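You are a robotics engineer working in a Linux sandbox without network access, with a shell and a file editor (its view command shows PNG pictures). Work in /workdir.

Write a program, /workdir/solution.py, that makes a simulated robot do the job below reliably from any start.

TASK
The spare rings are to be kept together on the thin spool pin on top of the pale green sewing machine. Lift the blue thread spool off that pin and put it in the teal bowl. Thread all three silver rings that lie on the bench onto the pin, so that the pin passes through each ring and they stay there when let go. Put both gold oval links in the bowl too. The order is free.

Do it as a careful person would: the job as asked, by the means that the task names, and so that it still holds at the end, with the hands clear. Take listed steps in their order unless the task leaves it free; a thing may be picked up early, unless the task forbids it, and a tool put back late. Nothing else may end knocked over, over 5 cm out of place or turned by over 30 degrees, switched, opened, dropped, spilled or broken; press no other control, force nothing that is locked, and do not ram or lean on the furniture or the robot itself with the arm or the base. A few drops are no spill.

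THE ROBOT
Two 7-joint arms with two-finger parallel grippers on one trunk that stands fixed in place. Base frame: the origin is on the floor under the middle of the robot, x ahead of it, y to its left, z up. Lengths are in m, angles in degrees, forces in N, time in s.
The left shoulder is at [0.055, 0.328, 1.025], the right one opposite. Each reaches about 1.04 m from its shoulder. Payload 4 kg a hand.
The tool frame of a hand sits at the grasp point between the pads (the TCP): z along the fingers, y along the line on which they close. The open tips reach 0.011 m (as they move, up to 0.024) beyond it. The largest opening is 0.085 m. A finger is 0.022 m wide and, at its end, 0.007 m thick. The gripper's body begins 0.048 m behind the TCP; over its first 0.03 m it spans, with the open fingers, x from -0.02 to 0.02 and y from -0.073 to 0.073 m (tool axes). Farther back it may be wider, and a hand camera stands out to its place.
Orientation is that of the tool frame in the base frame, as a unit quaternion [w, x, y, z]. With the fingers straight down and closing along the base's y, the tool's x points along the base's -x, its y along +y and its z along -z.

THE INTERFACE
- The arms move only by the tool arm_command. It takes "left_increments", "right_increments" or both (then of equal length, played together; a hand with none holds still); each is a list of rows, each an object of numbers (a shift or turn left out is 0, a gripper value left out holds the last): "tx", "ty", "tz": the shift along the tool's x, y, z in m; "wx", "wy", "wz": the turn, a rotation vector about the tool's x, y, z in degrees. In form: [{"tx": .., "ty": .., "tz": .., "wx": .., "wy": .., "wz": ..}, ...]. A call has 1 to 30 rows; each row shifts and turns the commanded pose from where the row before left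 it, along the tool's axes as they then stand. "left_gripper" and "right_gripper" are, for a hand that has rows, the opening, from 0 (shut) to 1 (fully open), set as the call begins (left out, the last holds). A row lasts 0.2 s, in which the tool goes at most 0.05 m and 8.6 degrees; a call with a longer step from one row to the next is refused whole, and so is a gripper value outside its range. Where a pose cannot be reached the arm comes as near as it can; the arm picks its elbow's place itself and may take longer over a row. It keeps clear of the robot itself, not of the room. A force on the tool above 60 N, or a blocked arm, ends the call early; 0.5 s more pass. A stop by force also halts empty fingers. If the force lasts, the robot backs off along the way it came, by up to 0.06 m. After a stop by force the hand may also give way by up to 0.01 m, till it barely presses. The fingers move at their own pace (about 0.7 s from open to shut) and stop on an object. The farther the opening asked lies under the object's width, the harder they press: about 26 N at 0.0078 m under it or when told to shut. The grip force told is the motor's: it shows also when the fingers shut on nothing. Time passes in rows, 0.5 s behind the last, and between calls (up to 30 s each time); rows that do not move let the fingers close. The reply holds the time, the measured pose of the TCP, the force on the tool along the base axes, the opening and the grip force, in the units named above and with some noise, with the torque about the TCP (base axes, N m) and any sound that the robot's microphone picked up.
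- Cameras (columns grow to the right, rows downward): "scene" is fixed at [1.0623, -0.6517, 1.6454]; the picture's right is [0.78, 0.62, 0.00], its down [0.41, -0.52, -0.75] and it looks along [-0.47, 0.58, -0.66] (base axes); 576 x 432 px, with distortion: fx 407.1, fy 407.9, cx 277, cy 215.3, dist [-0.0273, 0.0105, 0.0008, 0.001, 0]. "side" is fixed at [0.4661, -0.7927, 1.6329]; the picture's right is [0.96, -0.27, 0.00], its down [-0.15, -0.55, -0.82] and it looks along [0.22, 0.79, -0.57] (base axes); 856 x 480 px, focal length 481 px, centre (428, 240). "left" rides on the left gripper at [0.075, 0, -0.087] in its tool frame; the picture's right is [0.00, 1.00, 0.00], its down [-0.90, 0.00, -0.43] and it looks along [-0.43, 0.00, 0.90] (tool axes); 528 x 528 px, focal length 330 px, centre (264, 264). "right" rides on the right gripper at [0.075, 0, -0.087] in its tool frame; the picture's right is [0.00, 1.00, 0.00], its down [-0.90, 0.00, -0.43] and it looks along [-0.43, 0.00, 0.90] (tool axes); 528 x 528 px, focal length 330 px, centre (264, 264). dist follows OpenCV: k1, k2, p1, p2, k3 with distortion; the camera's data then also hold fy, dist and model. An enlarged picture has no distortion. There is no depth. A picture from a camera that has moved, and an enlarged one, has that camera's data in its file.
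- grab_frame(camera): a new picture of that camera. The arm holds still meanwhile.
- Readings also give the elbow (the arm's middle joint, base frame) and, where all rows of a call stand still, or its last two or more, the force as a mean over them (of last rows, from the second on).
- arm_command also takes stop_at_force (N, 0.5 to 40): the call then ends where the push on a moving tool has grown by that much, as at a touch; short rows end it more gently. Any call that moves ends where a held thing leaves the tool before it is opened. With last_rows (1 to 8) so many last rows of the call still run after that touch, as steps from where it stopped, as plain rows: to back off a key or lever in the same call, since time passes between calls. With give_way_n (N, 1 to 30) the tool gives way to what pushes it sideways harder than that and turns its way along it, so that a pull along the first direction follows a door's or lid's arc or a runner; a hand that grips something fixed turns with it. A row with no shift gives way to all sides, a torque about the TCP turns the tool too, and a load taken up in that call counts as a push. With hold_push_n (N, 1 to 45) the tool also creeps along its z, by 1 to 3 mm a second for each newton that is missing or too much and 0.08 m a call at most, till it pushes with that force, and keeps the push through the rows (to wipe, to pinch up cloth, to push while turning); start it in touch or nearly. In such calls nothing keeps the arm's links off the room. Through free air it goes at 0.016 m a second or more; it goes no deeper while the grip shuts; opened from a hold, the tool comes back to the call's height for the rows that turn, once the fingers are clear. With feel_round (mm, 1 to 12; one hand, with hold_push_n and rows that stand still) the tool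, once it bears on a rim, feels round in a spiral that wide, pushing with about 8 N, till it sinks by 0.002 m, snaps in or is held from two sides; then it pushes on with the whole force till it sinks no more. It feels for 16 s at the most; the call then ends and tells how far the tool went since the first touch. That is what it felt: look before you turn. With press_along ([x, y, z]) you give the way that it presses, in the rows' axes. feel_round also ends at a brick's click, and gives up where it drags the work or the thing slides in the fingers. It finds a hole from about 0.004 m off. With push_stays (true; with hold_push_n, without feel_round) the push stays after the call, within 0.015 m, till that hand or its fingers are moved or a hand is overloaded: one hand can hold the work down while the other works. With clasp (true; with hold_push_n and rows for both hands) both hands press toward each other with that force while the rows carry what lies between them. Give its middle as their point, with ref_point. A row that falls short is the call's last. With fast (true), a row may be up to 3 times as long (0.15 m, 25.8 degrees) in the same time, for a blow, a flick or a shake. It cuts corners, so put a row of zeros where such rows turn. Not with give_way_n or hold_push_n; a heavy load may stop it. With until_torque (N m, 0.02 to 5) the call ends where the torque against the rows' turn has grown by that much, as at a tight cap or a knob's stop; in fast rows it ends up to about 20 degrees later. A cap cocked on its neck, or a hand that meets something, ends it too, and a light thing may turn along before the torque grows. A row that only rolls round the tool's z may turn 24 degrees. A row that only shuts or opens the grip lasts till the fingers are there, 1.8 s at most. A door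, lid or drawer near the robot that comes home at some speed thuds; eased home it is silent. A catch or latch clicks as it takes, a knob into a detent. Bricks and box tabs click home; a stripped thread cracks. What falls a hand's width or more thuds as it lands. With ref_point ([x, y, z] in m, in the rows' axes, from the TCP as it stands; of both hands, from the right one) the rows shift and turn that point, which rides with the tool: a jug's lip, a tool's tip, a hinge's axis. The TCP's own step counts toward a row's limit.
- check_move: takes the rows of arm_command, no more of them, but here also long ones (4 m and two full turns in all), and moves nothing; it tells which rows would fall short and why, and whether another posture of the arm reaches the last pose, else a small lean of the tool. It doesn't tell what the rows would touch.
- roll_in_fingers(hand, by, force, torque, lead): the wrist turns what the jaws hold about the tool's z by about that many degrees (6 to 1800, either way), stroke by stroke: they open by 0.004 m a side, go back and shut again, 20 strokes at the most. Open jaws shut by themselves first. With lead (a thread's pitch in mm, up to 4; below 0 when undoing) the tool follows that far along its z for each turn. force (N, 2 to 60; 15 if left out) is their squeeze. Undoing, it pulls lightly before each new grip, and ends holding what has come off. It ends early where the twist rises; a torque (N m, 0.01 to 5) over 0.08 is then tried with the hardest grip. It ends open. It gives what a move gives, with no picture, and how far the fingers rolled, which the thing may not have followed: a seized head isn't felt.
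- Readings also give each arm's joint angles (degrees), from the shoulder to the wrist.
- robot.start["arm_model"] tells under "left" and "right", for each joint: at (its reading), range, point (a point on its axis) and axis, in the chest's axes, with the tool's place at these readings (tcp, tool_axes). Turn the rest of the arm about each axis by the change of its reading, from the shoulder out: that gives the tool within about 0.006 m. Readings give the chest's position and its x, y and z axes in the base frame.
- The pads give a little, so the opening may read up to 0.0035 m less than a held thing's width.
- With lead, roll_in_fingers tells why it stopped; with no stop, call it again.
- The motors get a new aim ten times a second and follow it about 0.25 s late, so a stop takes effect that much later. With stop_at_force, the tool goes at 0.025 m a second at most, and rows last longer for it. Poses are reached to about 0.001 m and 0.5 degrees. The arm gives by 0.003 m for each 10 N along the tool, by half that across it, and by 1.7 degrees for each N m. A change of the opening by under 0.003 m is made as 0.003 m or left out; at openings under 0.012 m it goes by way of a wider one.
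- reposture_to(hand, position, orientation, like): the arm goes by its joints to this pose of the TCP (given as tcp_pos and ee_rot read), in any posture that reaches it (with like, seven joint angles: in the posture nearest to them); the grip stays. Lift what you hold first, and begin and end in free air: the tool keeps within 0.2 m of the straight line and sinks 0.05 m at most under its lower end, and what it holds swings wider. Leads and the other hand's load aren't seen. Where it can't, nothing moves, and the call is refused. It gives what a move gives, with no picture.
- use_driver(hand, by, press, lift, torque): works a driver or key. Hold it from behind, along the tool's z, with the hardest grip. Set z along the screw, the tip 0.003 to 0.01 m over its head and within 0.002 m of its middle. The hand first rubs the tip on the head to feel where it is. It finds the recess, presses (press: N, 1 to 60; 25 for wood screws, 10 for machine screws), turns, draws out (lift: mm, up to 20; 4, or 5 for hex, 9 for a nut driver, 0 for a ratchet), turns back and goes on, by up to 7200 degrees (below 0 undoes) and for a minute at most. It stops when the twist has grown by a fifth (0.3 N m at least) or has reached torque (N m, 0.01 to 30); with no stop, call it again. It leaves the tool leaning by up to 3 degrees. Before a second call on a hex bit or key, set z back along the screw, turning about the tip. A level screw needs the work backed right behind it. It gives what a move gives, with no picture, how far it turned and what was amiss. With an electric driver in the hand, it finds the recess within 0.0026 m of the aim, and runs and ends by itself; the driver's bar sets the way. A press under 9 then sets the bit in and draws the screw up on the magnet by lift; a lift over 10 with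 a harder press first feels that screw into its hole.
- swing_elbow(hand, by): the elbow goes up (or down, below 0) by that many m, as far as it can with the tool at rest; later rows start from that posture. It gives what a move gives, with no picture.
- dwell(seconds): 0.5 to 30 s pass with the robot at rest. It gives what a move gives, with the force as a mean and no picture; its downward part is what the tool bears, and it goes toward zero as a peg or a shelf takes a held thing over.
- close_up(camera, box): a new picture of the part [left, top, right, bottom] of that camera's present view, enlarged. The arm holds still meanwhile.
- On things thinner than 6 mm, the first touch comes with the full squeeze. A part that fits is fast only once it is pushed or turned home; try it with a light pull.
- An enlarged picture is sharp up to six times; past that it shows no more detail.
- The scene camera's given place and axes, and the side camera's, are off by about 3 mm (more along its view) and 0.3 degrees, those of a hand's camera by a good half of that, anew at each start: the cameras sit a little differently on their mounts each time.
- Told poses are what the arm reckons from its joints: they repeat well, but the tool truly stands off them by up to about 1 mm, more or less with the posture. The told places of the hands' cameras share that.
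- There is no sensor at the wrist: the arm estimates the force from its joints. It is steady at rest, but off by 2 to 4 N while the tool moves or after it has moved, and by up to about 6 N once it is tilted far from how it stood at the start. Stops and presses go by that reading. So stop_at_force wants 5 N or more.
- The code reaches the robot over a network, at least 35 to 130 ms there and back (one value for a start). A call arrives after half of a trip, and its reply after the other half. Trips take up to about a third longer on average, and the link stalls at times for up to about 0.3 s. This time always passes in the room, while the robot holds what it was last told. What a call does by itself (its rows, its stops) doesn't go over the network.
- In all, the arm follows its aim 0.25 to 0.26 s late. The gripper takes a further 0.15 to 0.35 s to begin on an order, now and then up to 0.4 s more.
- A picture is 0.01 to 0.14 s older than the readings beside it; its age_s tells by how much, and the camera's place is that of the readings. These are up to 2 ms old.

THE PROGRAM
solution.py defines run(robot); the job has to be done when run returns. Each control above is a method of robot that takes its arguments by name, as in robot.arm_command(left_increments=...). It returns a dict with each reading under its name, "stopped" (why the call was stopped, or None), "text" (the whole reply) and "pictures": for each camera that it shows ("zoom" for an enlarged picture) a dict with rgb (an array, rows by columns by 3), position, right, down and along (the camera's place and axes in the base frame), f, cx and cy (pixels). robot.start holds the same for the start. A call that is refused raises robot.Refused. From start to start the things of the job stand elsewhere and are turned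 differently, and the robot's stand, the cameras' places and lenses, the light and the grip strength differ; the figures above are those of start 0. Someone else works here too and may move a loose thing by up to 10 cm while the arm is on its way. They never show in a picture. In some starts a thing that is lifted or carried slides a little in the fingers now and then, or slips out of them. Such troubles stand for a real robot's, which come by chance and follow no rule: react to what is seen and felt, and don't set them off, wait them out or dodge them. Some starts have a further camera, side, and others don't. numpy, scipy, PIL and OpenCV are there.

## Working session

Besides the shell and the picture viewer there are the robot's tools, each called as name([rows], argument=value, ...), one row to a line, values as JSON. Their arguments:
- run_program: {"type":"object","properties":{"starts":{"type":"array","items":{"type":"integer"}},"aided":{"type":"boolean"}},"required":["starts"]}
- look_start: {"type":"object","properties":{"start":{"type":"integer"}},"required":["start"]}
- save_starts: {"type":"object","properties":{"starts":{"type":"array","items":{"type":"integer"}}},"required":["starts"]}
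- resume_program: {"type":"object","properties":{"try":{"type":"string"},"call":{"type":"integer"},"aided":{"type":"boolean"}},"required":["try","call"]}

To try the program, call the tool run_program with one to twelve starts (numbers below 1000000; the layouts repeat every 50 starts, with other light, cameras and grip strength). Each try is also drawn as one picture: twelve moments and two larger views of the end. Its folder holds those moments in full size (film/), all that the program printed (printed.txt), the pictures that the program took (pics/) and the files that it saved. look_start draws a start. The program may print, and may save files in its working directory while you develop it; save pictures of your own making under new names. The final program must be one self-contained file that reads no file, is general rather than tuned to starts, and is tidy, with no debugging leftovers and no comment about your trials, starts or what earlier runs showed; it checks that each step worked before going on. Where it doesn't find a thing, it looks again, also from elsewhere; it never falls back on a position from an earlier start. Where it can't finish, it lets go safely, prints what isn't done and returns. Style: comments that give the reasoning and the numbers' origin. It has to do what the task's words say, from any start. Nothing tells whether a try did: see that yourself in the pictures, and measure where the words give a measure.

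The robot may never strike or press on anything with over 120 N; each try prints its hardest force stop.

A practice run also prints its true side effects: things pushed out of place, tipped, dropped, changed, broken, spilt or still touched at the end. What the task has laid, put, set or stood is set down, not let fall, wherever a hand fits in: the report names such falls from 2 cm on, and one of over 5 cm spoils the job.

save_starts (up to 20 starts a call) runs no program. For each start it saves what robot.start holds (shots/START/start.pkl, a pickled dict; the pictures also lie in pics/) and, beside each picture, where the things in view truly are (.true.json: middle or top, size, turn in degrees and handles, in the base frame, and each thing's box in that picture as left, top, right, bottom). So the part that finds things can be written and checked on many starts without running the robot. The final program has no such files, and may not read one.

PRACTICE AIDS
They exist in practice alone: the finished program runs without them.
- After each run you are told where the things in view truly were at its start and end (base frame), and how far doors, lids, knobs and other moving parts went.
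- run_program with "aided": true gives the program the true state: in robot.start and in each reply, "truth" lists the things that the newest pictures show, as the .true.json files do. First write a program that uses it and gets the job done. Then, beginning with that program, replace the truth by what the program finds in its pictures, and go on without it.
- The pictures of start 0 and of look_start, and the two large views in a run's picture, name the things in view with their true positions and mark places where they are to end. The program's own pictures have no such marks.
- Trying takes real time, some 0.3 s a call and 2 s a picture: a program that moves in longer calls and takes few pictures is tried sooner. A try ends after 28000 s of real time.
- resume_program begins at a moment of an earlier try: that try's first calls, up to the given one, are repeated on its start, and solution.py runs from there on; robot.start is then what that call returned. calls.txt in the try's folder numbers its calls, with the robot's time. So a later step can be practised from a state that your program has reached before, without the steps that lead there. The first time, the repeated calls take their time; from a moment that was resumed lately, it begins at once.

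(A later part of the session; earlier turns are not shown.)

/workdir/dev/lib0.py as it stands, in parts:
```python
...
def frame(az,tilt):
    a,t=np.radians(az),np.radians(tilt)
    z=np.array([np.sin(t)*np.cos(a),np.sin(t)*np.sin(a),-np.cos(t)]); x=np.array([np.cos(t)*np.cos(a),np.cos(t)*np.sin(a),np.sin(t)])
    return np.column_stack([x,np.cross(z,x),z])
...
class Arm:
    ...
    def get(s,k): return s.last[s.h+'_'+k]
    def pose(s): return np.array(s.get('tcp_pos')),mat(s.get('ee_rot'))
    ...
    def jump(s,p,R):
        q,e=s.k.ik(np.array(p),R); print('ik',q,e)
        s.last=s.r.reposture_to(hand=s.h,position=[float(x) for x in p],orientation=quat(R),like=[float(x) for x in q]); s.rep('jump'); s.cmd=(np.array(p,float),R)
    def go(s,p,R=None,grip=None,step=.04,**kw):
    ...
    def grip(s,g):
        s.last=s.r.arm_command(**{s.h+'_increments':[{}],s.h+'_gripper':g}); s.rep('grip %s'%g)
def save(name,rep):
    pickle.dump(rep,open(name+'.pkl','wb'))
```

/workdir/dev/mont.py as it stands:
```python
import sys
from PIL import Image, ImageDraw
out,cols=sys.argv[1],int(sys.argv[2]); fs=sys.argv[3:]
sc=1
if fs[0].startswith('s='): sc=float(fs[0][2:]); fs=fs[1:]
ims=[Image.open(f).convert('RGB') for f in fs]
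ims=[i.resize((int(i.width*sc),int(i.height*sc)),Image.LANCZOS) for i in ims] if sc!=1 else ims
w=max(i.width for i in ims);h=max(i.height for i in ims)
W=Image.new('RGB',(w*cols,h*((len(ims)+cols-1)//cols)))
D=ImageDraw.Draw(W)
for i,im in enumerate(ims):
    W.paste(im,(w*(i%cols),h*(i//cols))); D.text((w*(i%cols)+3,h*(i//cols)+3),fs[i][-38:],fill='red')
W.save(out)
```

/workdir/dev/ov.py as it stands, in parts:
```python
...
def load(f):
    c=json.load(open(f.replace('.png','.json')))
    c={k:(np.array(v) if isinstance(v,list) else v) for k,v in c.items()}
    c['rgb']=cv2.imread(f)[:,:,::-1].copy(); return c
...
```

run_program(starts=[0], aided=true)

```text
start 0: the program ran to its end; ended at 144 s after 94 calls; force stops 0; side effects: none; picture: runs/006_start0/film.png
truly, at the start (base frame, m): thread spool middle [0.885, -0.05, 1.092], turned -90.0 degrees; bowl middle [0.557, 0.167, 0.831], turned -84.0 degrees; harness ring middle [0.874, -0.283, 0.803], turned -85.0 degrees; spool pin top [0.885, -0.05, 1.07], turned -90.0 degrees; harness ring middle [0.623, -0.192, 0.803], turned 32.0 degrees; harness ring middle [0.764, -0.273, 0.803], turned -154.0 degrees; hook link middle [0.562, 0.03, 0.802], turned 57.0 degrees; hook link middle [0.677, 0.199, 0.802], turned 29.0 degrees
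truly, at the end (base frame, m): thread spool middle [0.885, -0.05, 1.092], turned -90.0 degrees; bowl middle [0.557, 0.167, 0.831], turned -84.0 degrees; harness ring middle [0.874, -0.283, 0.803], turned -85.0 degrees; spool pin top [0.885, -0.05, 1.07], turned -90.0 degrees; harness ring middle [0.623, -0.192, 0.803], turned 32.0 degrees; harness ring middle [0.764, -0.273, 0.803], turned -154.0 degrees; hook link middle [0.562, 0.03, 0.802], turned 57.0 degrees; hook link middle [0.677, 0.199, 0.802], turned 29.0 degrees; ribbon drawer middle [0.707, -0.047, 0.684], slid to 0.0 (shut 0.0, open 0.34); sewing machine start button middle [0.822, -0.075, 0.9], slid to -0.0 (shut 0.0, open 0.003); unsewn rosette middle [0.674, -0.37, 0.805], turned -90.0 degrees; sewing machine middle [0.885, 0.05, 0.955], turned -90.0 degrees; sewing machine hand wheel middle [0.885, -0.159, 1.02], turned to -0.0 degrees (shut 0.0, open 360.0); presser foot lifter middle [0.892, 0.211, 0.922], slid to 0.0003 (shut 0.0, open 0.03); unsewn rosette middle [0.674, -0.5, 0.805], turned -90.0 degrees
truly, parts that move: sewing machine hand wheel turns from 0 (shut) to 360 (open) degrees: -0 at the start, -0 to -0 on the way, -0 at the end; sewing machine start button slides from 0 (shut) to 3 (open) mm: -0 at the start, -0 to -0 on the way, -0 at the end; ribbon drawer slides from 0 (shut) to 340 (open) mm: 0 at the start, 0 to 0 on the way, 0 at the end; presser foot lifter slides from 0 (shut) to 30 (open) mm: 0.3 at the start, 0.3 to 0.3 on the way, 0.3 at the end
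4.4, -12.4, -10.9] 
grip 0.65 t 124.7 [ 0.6199 -0.0905  0.8323] tilt 39.84 F [2.2, 2.0, -1.8] gap 0.0553 0.2 q [30.6, 39.5, 8.3, 113.5, 4.4, -12.4, -10.9] 
go [ 0.62  -0.09   0.803] t 127.8 [ 0.6204 -0.0903  0.8227] tilt 39.84 F [1.3, 2.4, 0.4] gap 0.0553 0.5 q [30.5, 40.8, 8.2, 113.6, 4.3, -13.8, -11.0] stopped in row 13 (right hand): the force on the tool changed by as mu
go [ 0.62  -0.09   0.832] t 128.5 [ 0.6203 -0.0899  0.8313] tilt 39.84 F [1.1, 1.8, -1.4] gap 0.0553 0.0 q [30.6, 39.7, 8.2, 113.3, 4.3, -12.4, -10.9] 
go [ 0.62  -0.09   0.832] t 129.8 [ 0.6205 -0.0901  0.8318] tilt 40.07 F [1.0, 2.1, -0.9] gap 0.0432 0.0 q [29.5, 39.6, 7.2, 113.6, 4.8, -13.1, -11.1] 
grip 0.5 t 130.7 [ 0.6205 -0.0901  0.8318] tilt 40.07 F [1.1, 2.2, -0.7] gap 0.0432 0.1 q [29.5, 39.6, 7.2, 113.6, 4.8, -13.1, -11.1] 
go [ 0.62  -0.09   0.803] t 133.2 [ 0.6209 -0.0898  0.8243] tilt 40.05 F [1.0, 2.4, 0.0] gap 0.0432 0.1 q [29.6, 40.7, 7.3, 113.7, 4.6, -14.2, -11.0] stopped in row 10 (right hand): the force on the tool changed by as mu
go [ 0.62  -0.09   0.832] t 133.9 [ 0.6198 -0.0902  0.8321] tilt 40.05 F [0.9, 2.3, -1.0] gap 0.0432 0.0 q [29.6, 39.6, 7.3, 113.8, 4.7, -13.2, -11.0] 
go [ 0.62  -0.09   0.832] t 135.2 [ 0.62   -0.09    0.8321] tilt 39.91 F [2.0, 1.3, -0.9] gap 0.0252 0.0 q [29.6, 39.5, 7.3, 113.5, 5.0, -12.7, -10.6] 
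grip 0.3 t 135.9 [ 0.6199 -0.09    0.8321] tilt 39.91 F [2.0, 1.4, -1.2] gap 0.0252 0.1 q [29.6, 39.5, 7.3, 113.5, 5.0, -12.7, -10.6] 
go [ 0.62  -0.09   0.803] t 138.7 [ 0.6199 -0.0899  0.8257] tilt 39.91 F [0.7, 1.2, -0.2] gap 0.0252 0.0 q [29.6, 40.4, 7.3, 113.6, 4.9, -13.6, -10.6] stopped in row 11 (right hand): the force on the tool changed by as mu
go [ 0.62  -0.09   0.832] t 139.4 [ 0.6199 -0.09    0.8316] tilt 39.91 F [0.9, 0.4, -1.7] gap 0.0252 0.1 q [29.6, 39.6, 7.2, 113.5, 4.9, -12.7, -10.6] 
go [ 0.62  -0.09   0.832] t 140.7 [ 0.62   -0.09    0.8317] tilt 39.91 F [1.0, 0.5, -1.5] gap 0.0 20.2 q [29.6, 39.6, 7.2, 113.5, 4.9, -12.7, -10.6] 
grip 0 t 141.4 [ 0.62   -0.09    0.8317] tilt 39.91 F [1.1, 0.7, -1.7] gap 0.0 19.9 q [29.6, 39.6, 7.2, 113.5, 4.9, -12.7, -10.6] 
go [ 0.62  -0.09   0.803] t 143.7 [ 0.6202 -0.0896  0.8257] tilt 39.91 F [1.4, 0.5, 0.0] gap 0.0 20.1 q [29.6, 40.4, 7.3, 113.6, 4.8, -13.6, -10.6] stopped in row 9 (right hand): the force on the tool changed by as muc
go [ 0.62  -0.09   0.832] t 144.4 [ 0.6199 -0.0897  0.8318] tilt 39.91 F [1.3, 0.6, -0.7] gap 0.0 20.6 q [29.6, 39.6, 7.2, 113.5, 4.9, -12.7, -10.5]
```

```bash
cd /workdir; d=$(ls -d runs/* | tail -1); ls $d; cat $d/printed.txt | grep  "0.803\]\|jump\|ik" | sed 's/ q \[.*\] / /' | cut -c1-200; python3 dev/mont.py /tmp/m.png 3 $d/pics/*zoom*.png
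```

```text
calls.txt
film
film.png
g0.pkl
g1.pkl
g2.pkl
g3.pkl
g4.pkl
g5.pkl
pics
printed.txt
solution.py
ik [ 14.6915  27.251    0.      60.8126   0.0017  91.9334 -14.6865] 2.7613717219168096e-06
jump t 7.6 [ 0.5502 -0.2001  1.0995] tilt 0.11 F [1.1, 0.6, 0.0] gap 0.0852 0.1 
ik [ 5.3325 -0.4635  0.     93.2066  2.5428 62.382  -6.0224] 2.4095063733615582e-06
jump t 15.5 [0.5001 0.2995 1.15  ] tilt 24.96 F [-2.6, 0.8, -1.0] gap 0.0852 0.0 
ik [ 161.4728  -36.0832    0.      236.4216  -87.3546 -106.9941  -21.0653] 1.4693063735778983e-05
go [ 0.62  -0.09   0.803] t 39.9 [ 0.6199 -0.0898  0.811 ] tilt 0.11 F [0.0, 0.9, 0.6] gap 0.0852 0.5 stopped in row 25 (right hand): the force on the tool changed by as mu
go [ 0.62  -0.09   0.803] t 47.1 [ 0.6202 -0.09    0.8169] tilt 0.11 F [0.3, -0.1, -0.1] gap 0.068 0.3 stopped in row 20 (right hand): the force on the tool changed by as mu
go [ 0.62  -0.09   0.803] t 53.7 [ 0.6197 -0.0902  0.8203] tilt 0.00 F [0.6, 0.0, -0.9] gap 0.0553 0.5 stopped in row 16 (right hand): the force on the tool changed by as mu
go [ 0.62  -0.09   0.803] t 59.5 [ 0.6198 -0.0896  0.8225] tilt 0.11 F [0.3, 0.6, 0.3] gap 0.0428 0.1 stopped in row 12 (right hand): the force on the tool changed by as mu
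go [ 0.62  -0.09   0.803] t 65.2 [ 0.6208 -0.09    0.8242] tilt 0.23 F [1.6, 0.8, 0.9] gap 0.026 0.0 stopped in row 12 (right hand): the force on the tool changed by as mu
go [ 0.62  -0.09   0.803] t 71.0 [ 0.6198 -0.0904  0.8242] tilt 0.26 F [1.6, 0.0, 0.3] gap 0.0 20.2 stopped in row 12 (right hand): the force on the tool changed by as mu
go [ 0.62  -0.09   0.803] t 78.7 [ 0.6203 -0.0894  0.8144] tilt 19.99 F [0.7, 1.0, 0.4] gap 0.0852 0.2 stopped in row 22 (right hand): the force on the tool changed by as mu
go [ 0.62  -0.09   0.803] t 85.5 [ 0.6204 -0.0899  0.8198] tilt 20.01 F [0.4, 0.9, 0.2] gap 0.068 0.5 stopped in row 17 (right hand): the force on the tool changed by as mu
go [ 0.62  -0.09   0.803] t 91.6 [ 0.62   -0.0898  0.8228] tilt 20.01 F [0.2, 0.5, -0.5] gap 0.0553 0.2 stopped in row 14 (right hand): the force on the tool changed by as mu
go [ 0.62  -0.09   0.803] t 97.3 [ 0.6205 -0.0904  0.8248] tilt 20.08 F [-0.3, 0.7, 0.4] gap 0.0432 0.1 stopped in row 12 (right hand): the force on the tool changed by as mu
go [ 0.62  -0.09   0.803] t 102.4 [ 0.6204 -0.0898  0.8264] tilt 20.03 F [0.8, 0.4, 1.0] gap 0.026 0.1 stopped in row 9 (right hand): the force on the tool changed by as muc
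go [ 0.62  -0.09   0.803] t 107.6 [ 0.6199 -0.0896  0.8261] tilt 20.19 F [1.1, 0.2, 1.7] gap 0.0 20.8 stopped in row 9 (right hand): the force on the tool changed by as muc
go [ 0.62  -0.09   0.803] t 115.2 [ 0.6206 -0.0895  0.8155] tilt 39.70 F [1.2, 0.6, -1.0] gap 0.0852 0.4 stopped in row 21 (right hand): the force on the tool changed by as mu
go [ 0.62  -0.09   0.803] t 121.8 [ 0.6205 -0.0898  0.8201] tilt 40.29 F [1.2, 2.0, -0.3] gap 0.068 0.3 stopped in row 16 (right hand): the force on the tool changed by as mu
go [ 0.62  -0.09   0.803] t 127.8 [ 0.6204 -0.0903  0.8227] tilt 39.84 F [1.3, 2.4, 0.4] gap 0.0553 0.5 stopped in row 13 (right hand): the force on the tool changed by as mu
go [ 0.62  -0.09   0.803] t 133.2 [ 0.6209 -0.0898  0.8243] tilt 40.05 F [1.0, 2.4, 0.0] gap 0.0432 0.1 stopped in row 10 (right hand): the force on the tool changed by as mu
go [ 0.62  -0.09   0.803] t 138.7 [ 0.6199 -0.0899  0.8257] tilt 39.91 F [0.7, 1.2, -0.2] gap 0.0252 0.0 stopped in row 11 (right hand): the force on the tool changed by as mu
go [ 0.62  -0.09   0.803] t 143.7 [ 0.6202 -0.0896  0.8257] tilt 39.91 F [1.4, 0.5, 0.0] gap 0.0 20.1 stopped in row 9 (right hand): the force on the tool changed by as muc
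```

View /tmp/m.png

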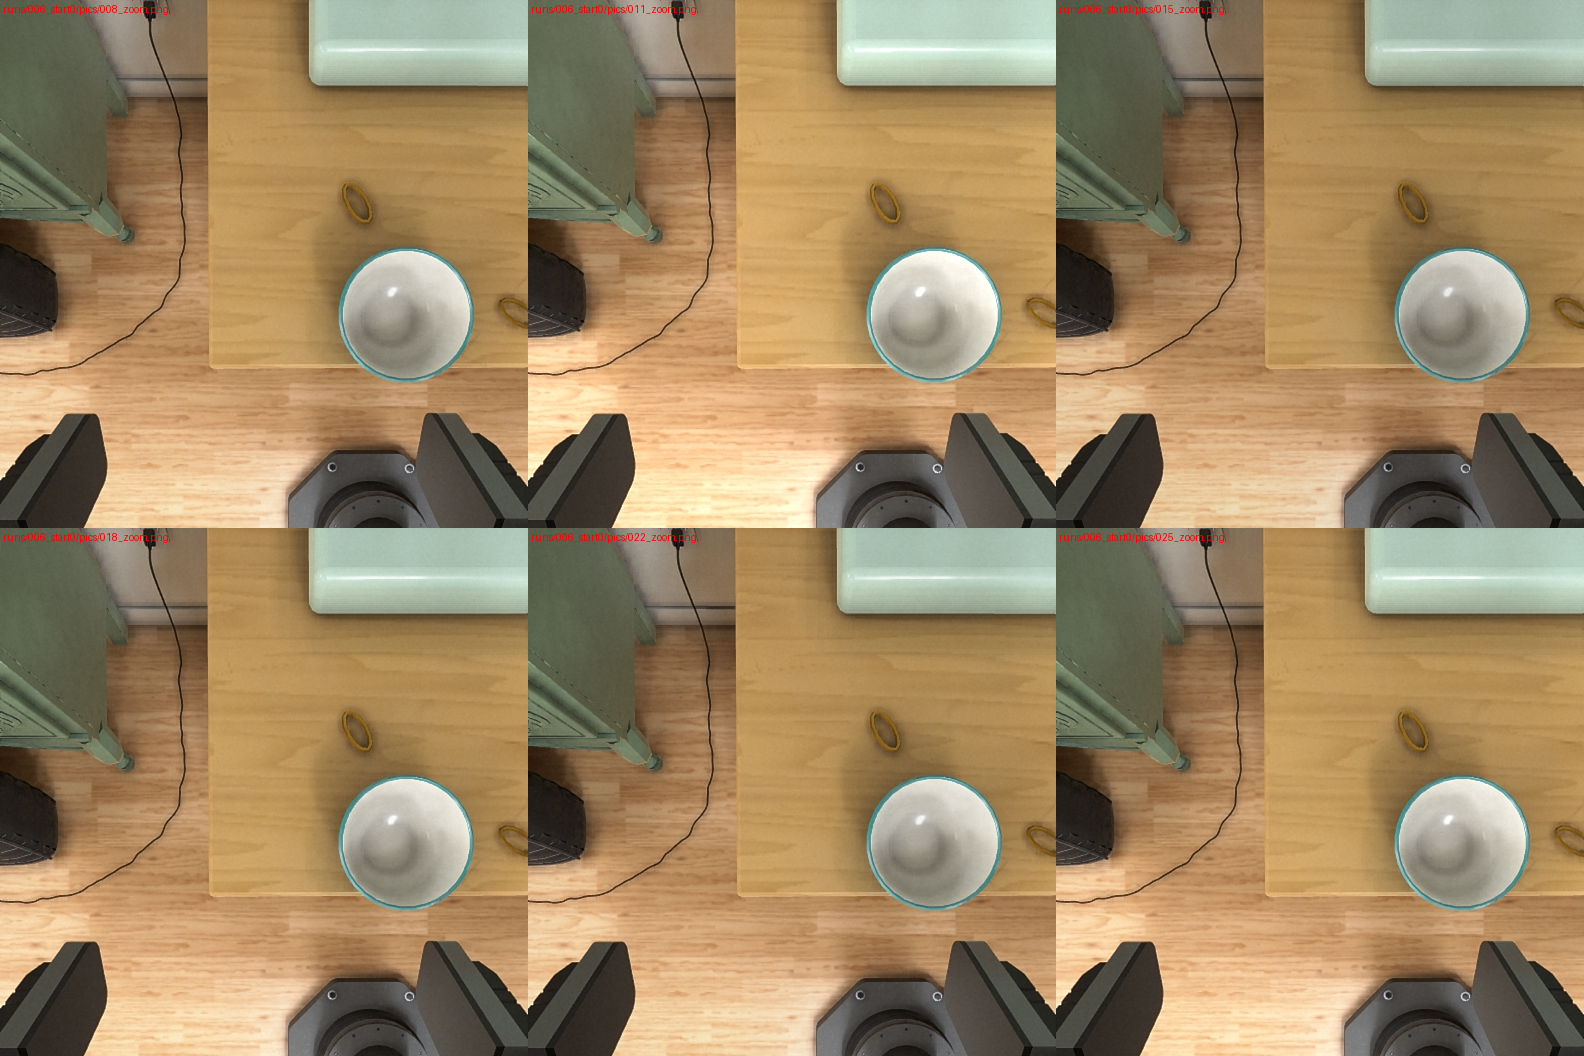

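```bash
cd /workdir; cat >> dev/lib0.py <<'E'
def proj(c,P):
    d=np.asarray(P,float)-c['position']; z=d@c['along']; return np.array([c['cx']+c['f']*(d@c['right'])/z,c['cy']+c['f']*(d@c['down'])/z]),z
def zoom(robot,c,cam,P,rad):
    uv,z=proj(c,P); r=c['f']*rad/z; H,W=c['rgb'].shape[:2]
    return robot.close_up(camera=cam,box=[int(max(0,uv[0]-r)),int(max(0,uv[1]-r)),int(min(W,uv[0]+r)),int(min(H,uv[1]+r))])
def tip(g): return np.interp(g,[0,.026,.043,.0553,.068,.0852],[.0242,.0242,.0225,.0203,.0169,.011])
E
cat dev/lib0.py > solution.py; cat >> solution.py <<'E'
import json
def run(robot):
    a=Arm(robot,'right')
    side=robot.start['pictures']['side']
    def sz(P,rad=.07,tag=''):
        r=zoom(robot,side,'side',P,rad); print(tag,[(t['name'],t.get('centre'),t.get('tilt')) for t in r['truth']]); return r
    def hz(tag=''):
        r=robot.grab_frame(camera='right'); print(tag,[(t['name'],t.get('centre'),t.get('tilt')) for t in r['truth']]); return r
    a.jump([0.62,-0.3,1.25],frame(0,35))
    k=0
    for R in [frame(0,60),frame(0,60)@Rot.from_euler('z',60,degrees=True).as_matrix()]:
      for g in [1,.6,.35]:
        a.go([0.66,-0.3,1.3],R,grip=g); a.grip(g)
        r=sz(a.pose()[0]-R[:,2]*.1,.15); r['pose']=a.pose(); save('g%d'%k,r); k+=1
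    # spool
    R=frame(18.7,55); S=np.array([.885,-.05,1.095])
    a.go([0.75,-0.1,1.2],R,grip=.7)
    a.go(S-R[:,2]*.07); hz()
    a.go(S-R[:,2]*.008,step=.01); hz()
    a.grip(0); hz(); sz(S)
    a.go(a.cmd[0]+[0,0,.055],step=.004); hz(); sz(S)
    a.go(a.cmd[0]+[-.1,0,.03]); hz(); sz(S)
    B=np.array([.557,.167,.807]); R=frame(45,25)
    a.go([.6,.1,1.1],frame(35,45))
    a.go(B+[0,0,.13]-R[:,2]*.008,R); hz(); sz(B+[0,0,.06],.12)
    a.go(B+[0,0,.06]-R[:,2]*.008); 
    a.go(B+[0,0,.015]-R[:,2]*.008,step=.002,stop_at_force=5); hz(); sz(B+[0,0,.06],.12)
    a.grip(.5); hz(); 
    a.go(a.cmd[0]-R[:,2]*.12); hz(); sz(B+[0,0,.06],.12)
E
```

```text
(no output)
```

run_program(starts=[0], aided=true)

```text
start 0: the program ran to its end; ended at 51 s after 46 calls; force stops 0; side effects: bowl was pushed out of place; bowl is still touched; picture: runs/007_start0/film.png
truly, at the start (base frame, m): thread spool middle [0.885, -0.05, 1.092], turned -90.0 degrees; bowl middle [0.557, 0.167, 0.831], turned -84.0 degrees; harness ring middle [0.874, -0.283, 0.803], turned -85.0 degrees; spool pin top [0.885, -0.05, 1.07], turned -90.0 degrees; harness ring middle [0.623, -0.192, 0.803], turned 32.0 degrees; harness ring middle [0.764, -0.273, 0.803], turned -154.0 degrees; hook link middle [0.562, 0.03, 0.802], turned 57.0 degrees; hook link middle [0.677, 0.199, 0.802], turned 29.0 degrees
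truly, at the end (base frame, m): thread spool middle [0.686, -0.027, 0.816], turned -57.0 degrees; bowl middle [0.52, 0.129, 0.934], turned -83.0 degrees; harness ring middle [0.874, -0.283, 0.803], turned -85.0 degrees; spool pin top [0.885, -0.05, 1.07], turned -90.0 degrees; harness ring middle [0.623, -0.192, 0.803], turned 32.0 degrees; harness ring middle [0.764, -0.273, 0.803], turned -154.0 degrees; hook link middle [0.562, 0.03, 0.802], turned 57.0 degrees; hook link middle [0.677, 0.199, 0.802], turned 29.0 degrees; ribbon drawer middle [0.707, -0.047, 0.684], slid to 0.0 (shut 0.0, open 0.34); sewing machine start button middle [0.822, -0.075, 0.9], slid to -0.0 (shut 0.0, open 0.003); sewing machine middle [0.885, 0.05, 0.955], turned -90.0 degrees; presser foot lifter middle [0.892, 0.211, 0.922], slid to 0.0003 (shut 0.0, open 0.03)
truly, parts that move: sewing machine hand wheel turns from 0 (shut) to 360 (open) degrees: -0 at the start, -0 to -0 on the way, -0 at the end; sewing machine start button slides from 0 (shut) to 3 (open) mm: -0 at the start, -0 to -0 on the way, -0 at the end; presser foot lifter slides from 0 (shut) to 30 (open) mm: 0.3 at the start, 0.3 to 0.3 on the way, 0.3 at the end; bells drawer slides from 0 (shut) to 120 (open) mm: 0 at the start, 0 to 0 on the way, 0 at the end; ribbon drawer slides from 0 (shut) to 340 (open) mm: 0 at the start, 0 to 0 on the way, 0 at the end
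n', [0.822, -0.075, 0.9], None), ('sewing machine', [0.885, 0.05, 0.955], 0)]
 [('thread spool', [0.686, -0.027, 0.816], 90), ('bowl', [0.557, 0.167, 0.83], 0), ('harness ring', [0.874, -0.283, 0.803], 0), ('spool pin', None, None), ('harness ring', [0.623, -0.192, 0.803], 0), ('harness ring', [0.764, -0.273, 0.803], 0), ('hook link', [0.562, 0.03, 0.802], 0), ('hook link', [0.677, 0.199, 0.802], 0), ('ribbon drawer', [0.707, -0.047, 0.684], None), ('presser foot lifter', [0.892, 0.211, 0.922], None), ('sewing machine start button', [0.822, -0.075, 0.9], None), ('sewing machine', [0.885, 0.05, 0.955], 0)]
grip 0.5 t 50.0 [0.5555 0.1666 0.8337] tilt 24.92 F [2.2, 0.4, 4.8] gap 0.0272 0.0 q [37.8, 50.1, -13.8, 76.9, 21.1, 30.1, -15.6] 
 [('thread spool', [0.686, -0.027, 0.816], 90), ('bowl', [0.556, 0.166, 0.831], 1), ('harness ring', [0.874, -0.283, 0.803], 0), ('spool pin', None, None), ('harness ring', [0.623, -0.192, 0.803], 0), ('harness ring', [0.764, -0.273, 0.803], 0), ('hook link', [0.562, 0.03, 0.802], 0), ('hook link', [0.677, 0.199, 0.802], 0), ('ribbon drawer', [0.707, -0.047, 0.684], None), ('presser foot lifter', [0.892, 0.211, 0.922], None), ('sewing machine start button', [0.822, -0.075, 0.9], None), ('sewing machine', [0.885, 0.05, 0.955], 0)]
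go [0.5187 0.1287 0.938 ] t 51.2 [0.5186 0.1294 0.9361] tilt 24.95 F [2.7, 0.6, -5.1] gap 0.0275 0.0 q [34.9, 36.7, -17.1, 83.0, 18.1, 37.7, -13.7] 
 [('thread spool', [0.686, -0.027, 0.816], 90), ('bowl', [0.519, 0.129, 0.934], 2), ('harness ring', [0.874, -0.283, 0.803], 0), ('spool pin', None, None), ('harness ring', [0.623, -0.192, 0.803], 0), ('harness ring', [0.764, -0.273, 0.803], 0), ('hook link', [0.562, 0.03, 0.802], 0), ('hook link', [0.677, 0.199, 0.802], 0), ('ribbon drawer', [0.707, -0.047, 0.684], None), ('sewing machine start button', [0.822, -0.075, 0.9], None), ('sewing machine', [0.885, 0.05, 0.955], 0), ('presser foot lifter', [0.892, 0.211, 0.922], None)]
 [('thread spool', [0.686, -0.027, 0.816], 90), ('bowl', [0.52, 0.129, 0.934], 2), ('harness ring', [0.874, -0.283, 0.803], 0), ('spool pin', None, None), ('harness ring', [0.623, -0.192, 0.803], 0), ('harness ring', [0.764, -0.273, 0.803], 0), ('hook link', [0.562, 0.03, 0.802], 0), ('hook link', [0.677, 0.199, 0.802], 0), ('ribbon drawer', [0.707, -0.047, 0.684], None), ('sewing machine start button', [0.822, -0.075, 0.9], None), ('sewing machine', [0.885, 0.05, 0.955], 0), ('presser foot lifter', [0.892, 0.211, 0.922], None)]
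```

```bash
cd /workdir; d=$(ls -d runs/* | tail -1); ls $d/pics | grep png | tr '\n' ' '; cat $d/printed.txt | tail -32| cut -c1-230; python3 dev/mont.py /tmp/m.png 4 s=0.7 $(ls $d/pics/*.png | grep -v 000_)
```

```text
000_left.png 000_right.png 000_scene.png 000_side.png 005_zoom.png 008_zoom.png 012_zoom.png 015_zoom.png 019_zoom.png 022_zoom.png 026_right.png 028_right.png 031_right.png 032_zoom.png 034_right.png 035_zoom.png 037_right.png 038_zoom.png 042_right.png 043_zoom.png 047_right.png 048_zoom.png 051_right.png 053_right.png 054_zoom.png grip 0.6 t 19.7 [ 0.66   -0.3005  1.3001] tilt 59.90 F [2.2, 3.0, -1.1] gap 0.0512 0.0 q [6.1, 2.7, 1.2, 85.4, 8.1, 32.4, -69.4] 
 [('thread spool', [0.885, -0.05, 1.092], 1), ('bowl', [0.557, 0.167, 0.831], 0), ('harness ring', [0.874, -0.283, 0.803], 0), ('spool pin', None, None), ('harness ring', [0.623, -0.192, 0.803], 0), ('harness ring', [0.764, -0.273
go [ 0.66 -0.3   1.3 ] t 20.9 [ 0.66   -0.3005  1.3001] tilt 59.90 F [2.0, 3.2, -1.2] gap 0.0299 0.0 q [6.1, 2.7, 1.2, 85.4, 8.1, 32.4, -69.4] 
grip 0.35 t 21.7 [ 0.66   -0.3005  1.3001] tilt 59.90 F [2.1, 3.0, -0.9] gap 0.0299 0.0 q [6.1, 2.7, 1.2, 85.4, 8.1, 32.4, -69.4] 
 [('thread spool', [0.885, -0.05, 1.092], 1), ('bowl', [0.557, 0.167, 0.831], 0), ('harness ring', [0.874, -0.283, 0.803], 0), ('spool pin', None, None), ('harness ring', [0.623, -0.192, 0.803], 0), ('harness ring', [0.764, -0.273
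go [ 0.75 -0.1   1.2 ] t 24.5 [ 0.7504 -0.0999  1.2002] tilt 55.00 F [1.1, 1.4, -1.3] gap 0.06 0.1 q [8.1, 23.7, -16.4, 73.3, 15.6, 29.3, -10.7] 
go [ 0.8307 -0.0684  1.1352] t 25.8 [ 0.8304 -0.0676  1.1351] tilt 55.04 F [0.8, 1.4, -1.6] gap 0.06 0.1 q [12.5, 37.3, -12.8, 62.4, 18.0, 26.6, -12.2] 
 [('thread spool', [0.885, -0.05, 1.092], 1), ('bowl', [0.557, 0.167, 0.831], 0), ('harness ring', [0.874, -0.283, 0.803], 0), ('spool pin', None, None), ('harness ring', [0.623, -0.192, 0.803], 0), ('harness ring', [0.764, -0.273
go [ 0.8788 -0.0521  1.0996] t 27.8 [ 0.8786 -0.0515  1.0991] tilt 55.04 F [1.3, 1.8, -1.2] gap 0.06 0.1 q [13.8, 46.2, -12.4, 52.1, 18.1, 27.9, -11.0] 
 [('thread spool', [0.885, -0.05, 1.092], 1), ('bowl', [0.557, 0.167, 0.831], 0), ('harness ring', [0.874, -0.283, 0.803], 0), ('spool pin', None, None), ('harness ring', [0.623, -0.192, 0.803], 0), ('harness ring', [0.764, -0.273
grip 0 t 29.7 [ 0.8785 -0.0518  1.0996] tilt 55.03 F [1.2, 1.4, -1.1] gap 0.0313 26.3 q [13.8, 46.1, -12.4, 52.2, 18.1, 27.9, -11.0] 
 [('thread spool', [0.885, -0.05, 1.092], 1), ('bowl', [0.557, 0.167, 0.831], 0), ('harness ring', [0.874, -0.283, 0.803], 0), ('spool pin', None, None), ('harness ring', [0.623, -0.192, 0.803], 0), ('harness ring', [0.764, -0.273
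 [('thread spool', [0.885, -0.05, 1.092], 1), ('bowl', [0.557, 0.167, 0.831], 0), ('harness ring', [0.874, -0.283, 0.803], 0), ('spool pin', None, None), ('harness ring', [0.623, -0.192, 0.803], 0), ('harness ring', [0.764, -0.273
go [ 0.8788 -0.0521  1.1546] t 33.2 [ 0.8782 -0.0519  1.1551] tilt 55.04 F [1.3, 2.6, -2.2] gap 0.0313 25.0 q [13.9, 45.6, -14.1, 43.3, 16.8, 37.2, -8.2] 
 [('thread spool', [0.884, -0.05, 1.148], 1), ('bowl', [0.557, 0.167, 0.831], 0), ('harness ring', [0.874, -0.283, 0.803], 0), ('spool pin', None, None), ('harness ring', [0.623, -0.192, 0.803], 0), ('harness ring', [0.764, -0.273
 [('thread spool', [0.884, -0.05, 1.147], 1), ('bowl', [0.557, 0.167, 0.831], 0), ('harness ring', [0.874, -0.283, 0.803], 0), ('spool pin', None, None), ('harness ring', [0.623, -0.192, 0.803], 0), ('harness ring', [0.764, -0.273
go [ 0.7788 -0.0521  1.1846] t 34.6 [ 0.7776 -0.0523  1.1844] tilt 55.14 F [2.1, 2.3, -1.1] gap 0.0313 26.0 q [16.3, 29.5, -10.9, 66.5, 18.2, 30.3, -15.5] 
 [('thread spool', [0.784, -0.051, 1.177], 1), ('bowl', [0.557, 0.167, 0.831], 0), ('harness ring', [0.874, -0.283, 0.803], 0), ('spool pin', None, None), ('harness ring', [0.623, -0.192, 0.803], 0), ('harness ring', [0.764, -0.27
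 [('thread spool', [0.784, -0.051, 1.177], 1), ('bowl', [0.557, 0.167, 0.831], 0), ('harness ring', [0.874, -0.283, 0.803], 0), ('spool pin', None, None), ('harness ring', [0.623, -0.192, 0.803], 0), ('harness ring', [0.764, -0.27
go [0.6 0.1 1.1] t 35.9 [0.6942 0.0178 1.1451] tilt 50.22 F [0.5, 2.3, 0.1] gap 0.0 21.6 q [22.4, 25.7, -12.2, 76.1, 19.1, 29.5, -17.2] stopped in row 4 (right hand): the held thing left the tool; the comma
go [0.5546 0.1646 0.9443] t 38.1 [0.5537 0.1651 0.9442] tilt 24.91 F [2.5, 0.8, -0.6] gap 0.0 21.2 q [36.0, 42.7, -17.9, 70.1, 18.6, 44.7, -12.3] 
 [('thread spool', [0.686, -0.027, 0.816], 90), ('bowl', [0.557, 0.167, 0.831], 0), ('harness ring', [0.874, -0.283, 0.803], 0), ('spool pin', None, None), ('harness ring', [0.623, -0.192, 0.803], 0), ('harness ring', [0.764, -0.2
 [('thread spool', [0.686, -0.027, 0.816], 90), ('bowl', [0.557, 0.167, 0.831], 0), ('harness ring', [0.874, -0.283, 0.803], 0), ('spool pin', None, None), ('harness ring', [0.623, -0.192, 0.803], 0), ('harness ring', [0.764, -0.2
go [0.5546 0.1646 0.8743] t 39.2 [0.5543 0.1649 0.8751] tilt 24.97 F [1.2, 1.4, -0.7] gap 0.0 21.2 q [36.8, 46.8, -15.5, 75.4, 20.2, 35.1, -14.4] 
go [0.5546 0.1646 0.8293] t 44.3 [0.5549 0.1656 0.8305] tilt 24.97 F [0.8, -0.1, 1.3] gap 0.0 16.0 q [37.8, 50.2, -13.6, 77.3, 21.2, 29.5, -15.7] 
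 [('thread spool', [0.686, -0.027, 0.816], 90), ('bowl', [0.557, 0.167, 0.83], 0), ('harness ring', [0.874, -0.283, 0.803], 0), ('spool pin', None, None), ('harness ring', [0.623, -0.192, 0.803], 0), ('harness ring', [0.764, -0.27
 [('thread spool', [0.686, -0.027, 0.816], 90), ('bowl', [0.557, 0.167, 0.83], 0), ('harness ring', [0.874, -0.283, 0.803], 0), ('spool pin', None, None), ('harness ring', [0.623, -0.192, 0.803], 0), ('harness ring', [0.764, -0.27
grip 0.5 t 50.0 [0.5555 0.1666 0.8337] tilt 24.92 F [2.2, 0.4, 4.8] gap 0.0272 0.0 q [37.8, 50.1, -13.8, 76.9, 21.1, 30.1, -15.6] 
 [('thread spool', [0.686, -0.027, 0.816], 90), ('bowl', [0.556, 0.166, 0.831], 1), ('harness ring', [0.874, -0.283, 0.803], 0), ('spool pin', None, None), ('harness ring', [0.623, -0.192, 0.803], 0), ('harness ring', [0.764, -0.2
go [0.5187 0.1287 0.938 ] t 51.2 [0.5186 0.1294 0.9361] tilt 24.95 F [2.7, 0.6, -5.1] gap 0.0275 0.0 q [34.9, 36.7, -17.1, 83.0, 18.1, 37.7, -13.7] 
 [('thread spool', [0.686, -0.027, 0.816], 90), ('bowl', [0.519, 0.129, 0.934], 2), ('harness ring', [0.874, -0.283, 0.803], 0), ('spool pin', None, None), ('harness ring', [0.623, -0.192, 0.803], 0), ('harness ring', [0.764, -0.2
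 [('thread spool', [0.686, -0.027, 0.816], 90), ('bowl', [0.52, 0.129, 0.934], 2), ('harness ring', [0.874, -0.283, 0.803], 0), ('spool pin', None, None), ('harness ring', [0.623, -0.192, 0.803], 0), ('harness ring', [0.764, -0.27
```

View /tmp/m.png

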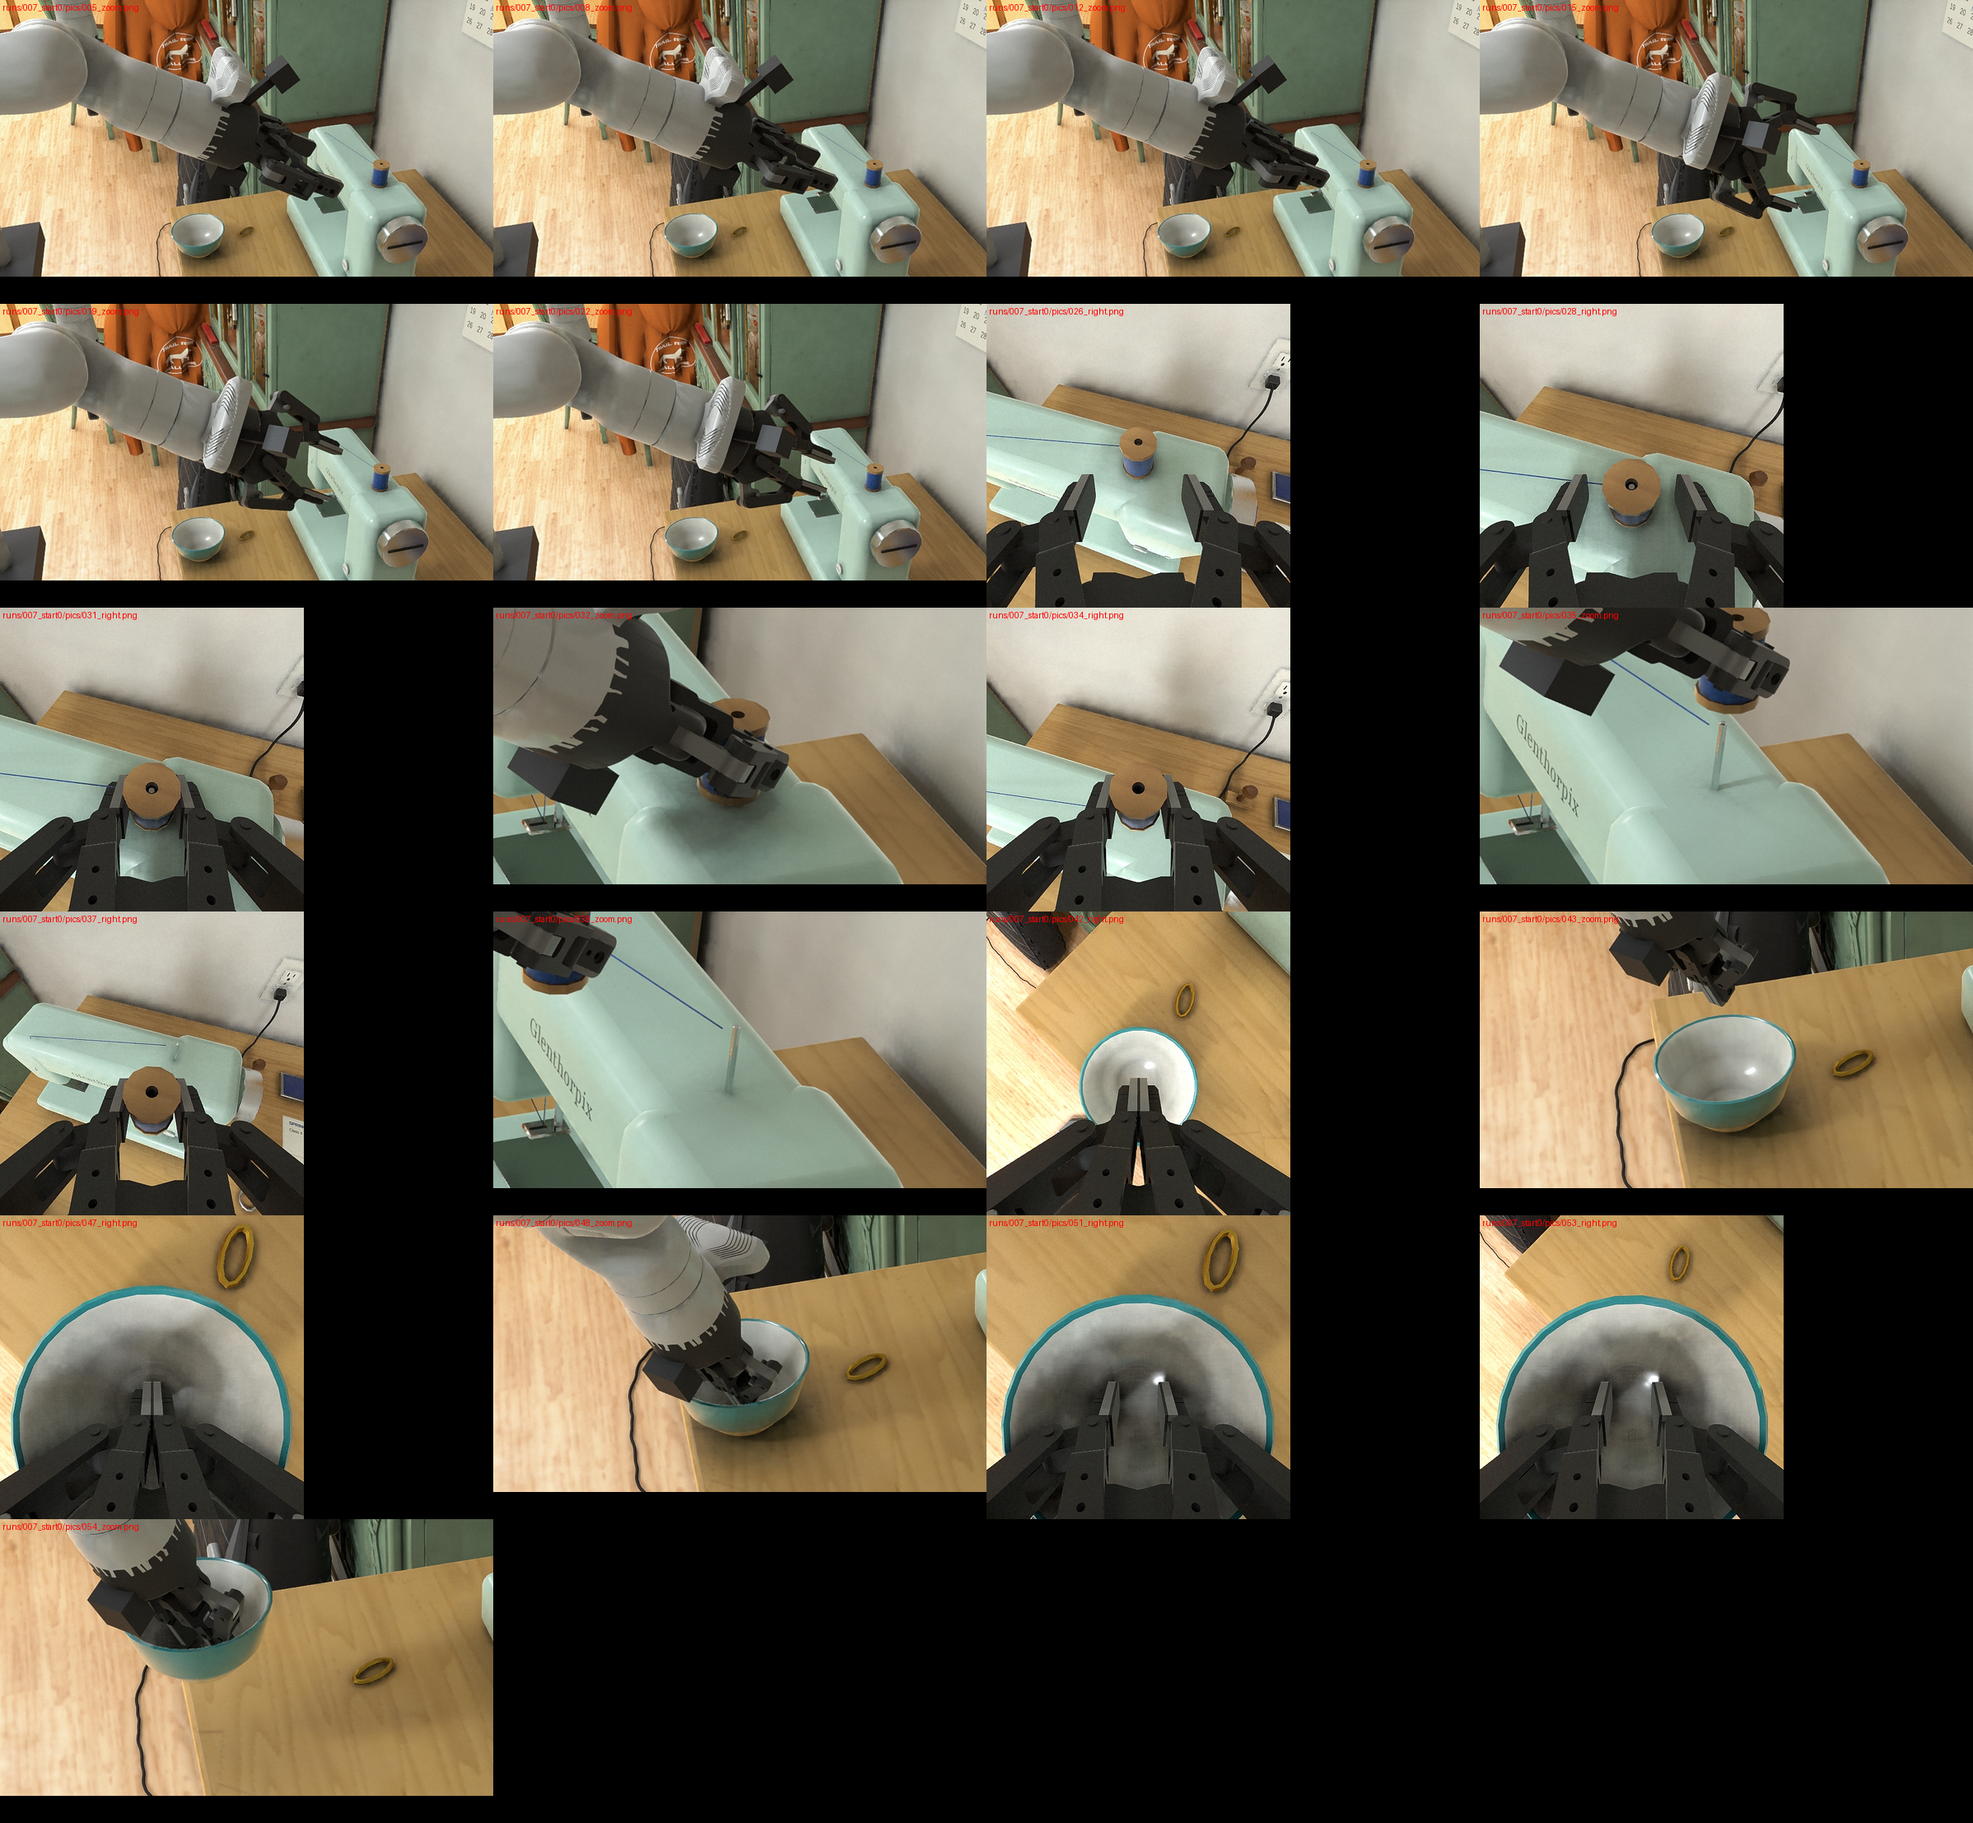

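```bash
cd /workdir; cat > /tmp/a.py <<'E'
import sys,pickle; sys.path.insert(0,'/workdir/dev')
from ov import *
import lib0
def tip(g): return lib0.tip(g)
def hand(g):
    S=[];e=tip(g)
    phi=np.arcsin((g/2-.0057)/.0575); d=np.radians(40)-phi
    drv=np.array([.0306+.0315*np.cos(d)+.00376*np.sin(d),-.0835+.0315*np.sin(d)-.00376*np.cos(d)])
    fol=np.array([.0255+g/2,e-.051])
    for s in(-1,1):
        for x in(-.007,0,.007):
            for z in np.arange(.004,.04,.008): S.append([x,s*(g/2+.004),e-z,.004])
        for t in np.linspace(0,1,4):
            a=np.array([g/2+.008,e-.012])*(1-t)+np.array([g/2+.012,e-.04])*t
            S.append([0,s*a[0],a[1],.007])
        for t in np.linspace(0,1,6):
            a=fol*(1-t)+drv*t
            for x in(-.006,.006): S.append([x,s*a[0],a[1],.007])
        for t in np.linspace(0,1,4):
            a=np.array([g/2+.0075,e-.0445])*(1-t)+np.array([.0132,-.0775])*t
            for x in(-.013,.013): S.append([x,s*a[0],a[1],.007])
    S+= [[0,0,-.11,.04],[0,0,-.14,.042],[0,0,-.18,.04],[0,0,-.22,.04],[0,0,-.26,.042],[0,0,-.31,.055],[.08,0,-.097,.022],[-.055,0,-.11,.025]]
    S+= [[.055,y,-.155,.025] for y in(-.025,0,.025)]
    return np.array(S)
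ims=[]
for k,g in zip(range(6),[.085,.051,.03]*2):
    if k in(1,4): continue
    r=pickle.load(open(f'/workdir/runs/007_start0/g{k}.pkl','rb')); c=r['pictures']['zoom']; p,R=r['pose']
    s=3
    im=cv2.resize(c['rgb'],None,fx=s,fy=s,interpolation=cv2.INTER_CUBIC); im=(255*(im/255)**.55).astype(np.uint8)
    S=hand(g);uv,z=proj(c,S[:,:3]@R.T+p)
    for (u,v),zz,q in zip(uv,z,S[:,3]): cv2.circle(im,(int(u*s),int(v*s)),int(q*c['f']/zz*s),(255,0,0),1,cv2.LINE_AA)
    ims.append(im[200:1200,750:1900])
cv2.imwrite('/tmp/m.png',np.vstack([np.hstack(ims[i:i+2]) for i in (0,2)])[:,:,::-1])
E
python3 /tmp/a.py
```

```text
(no output)
```

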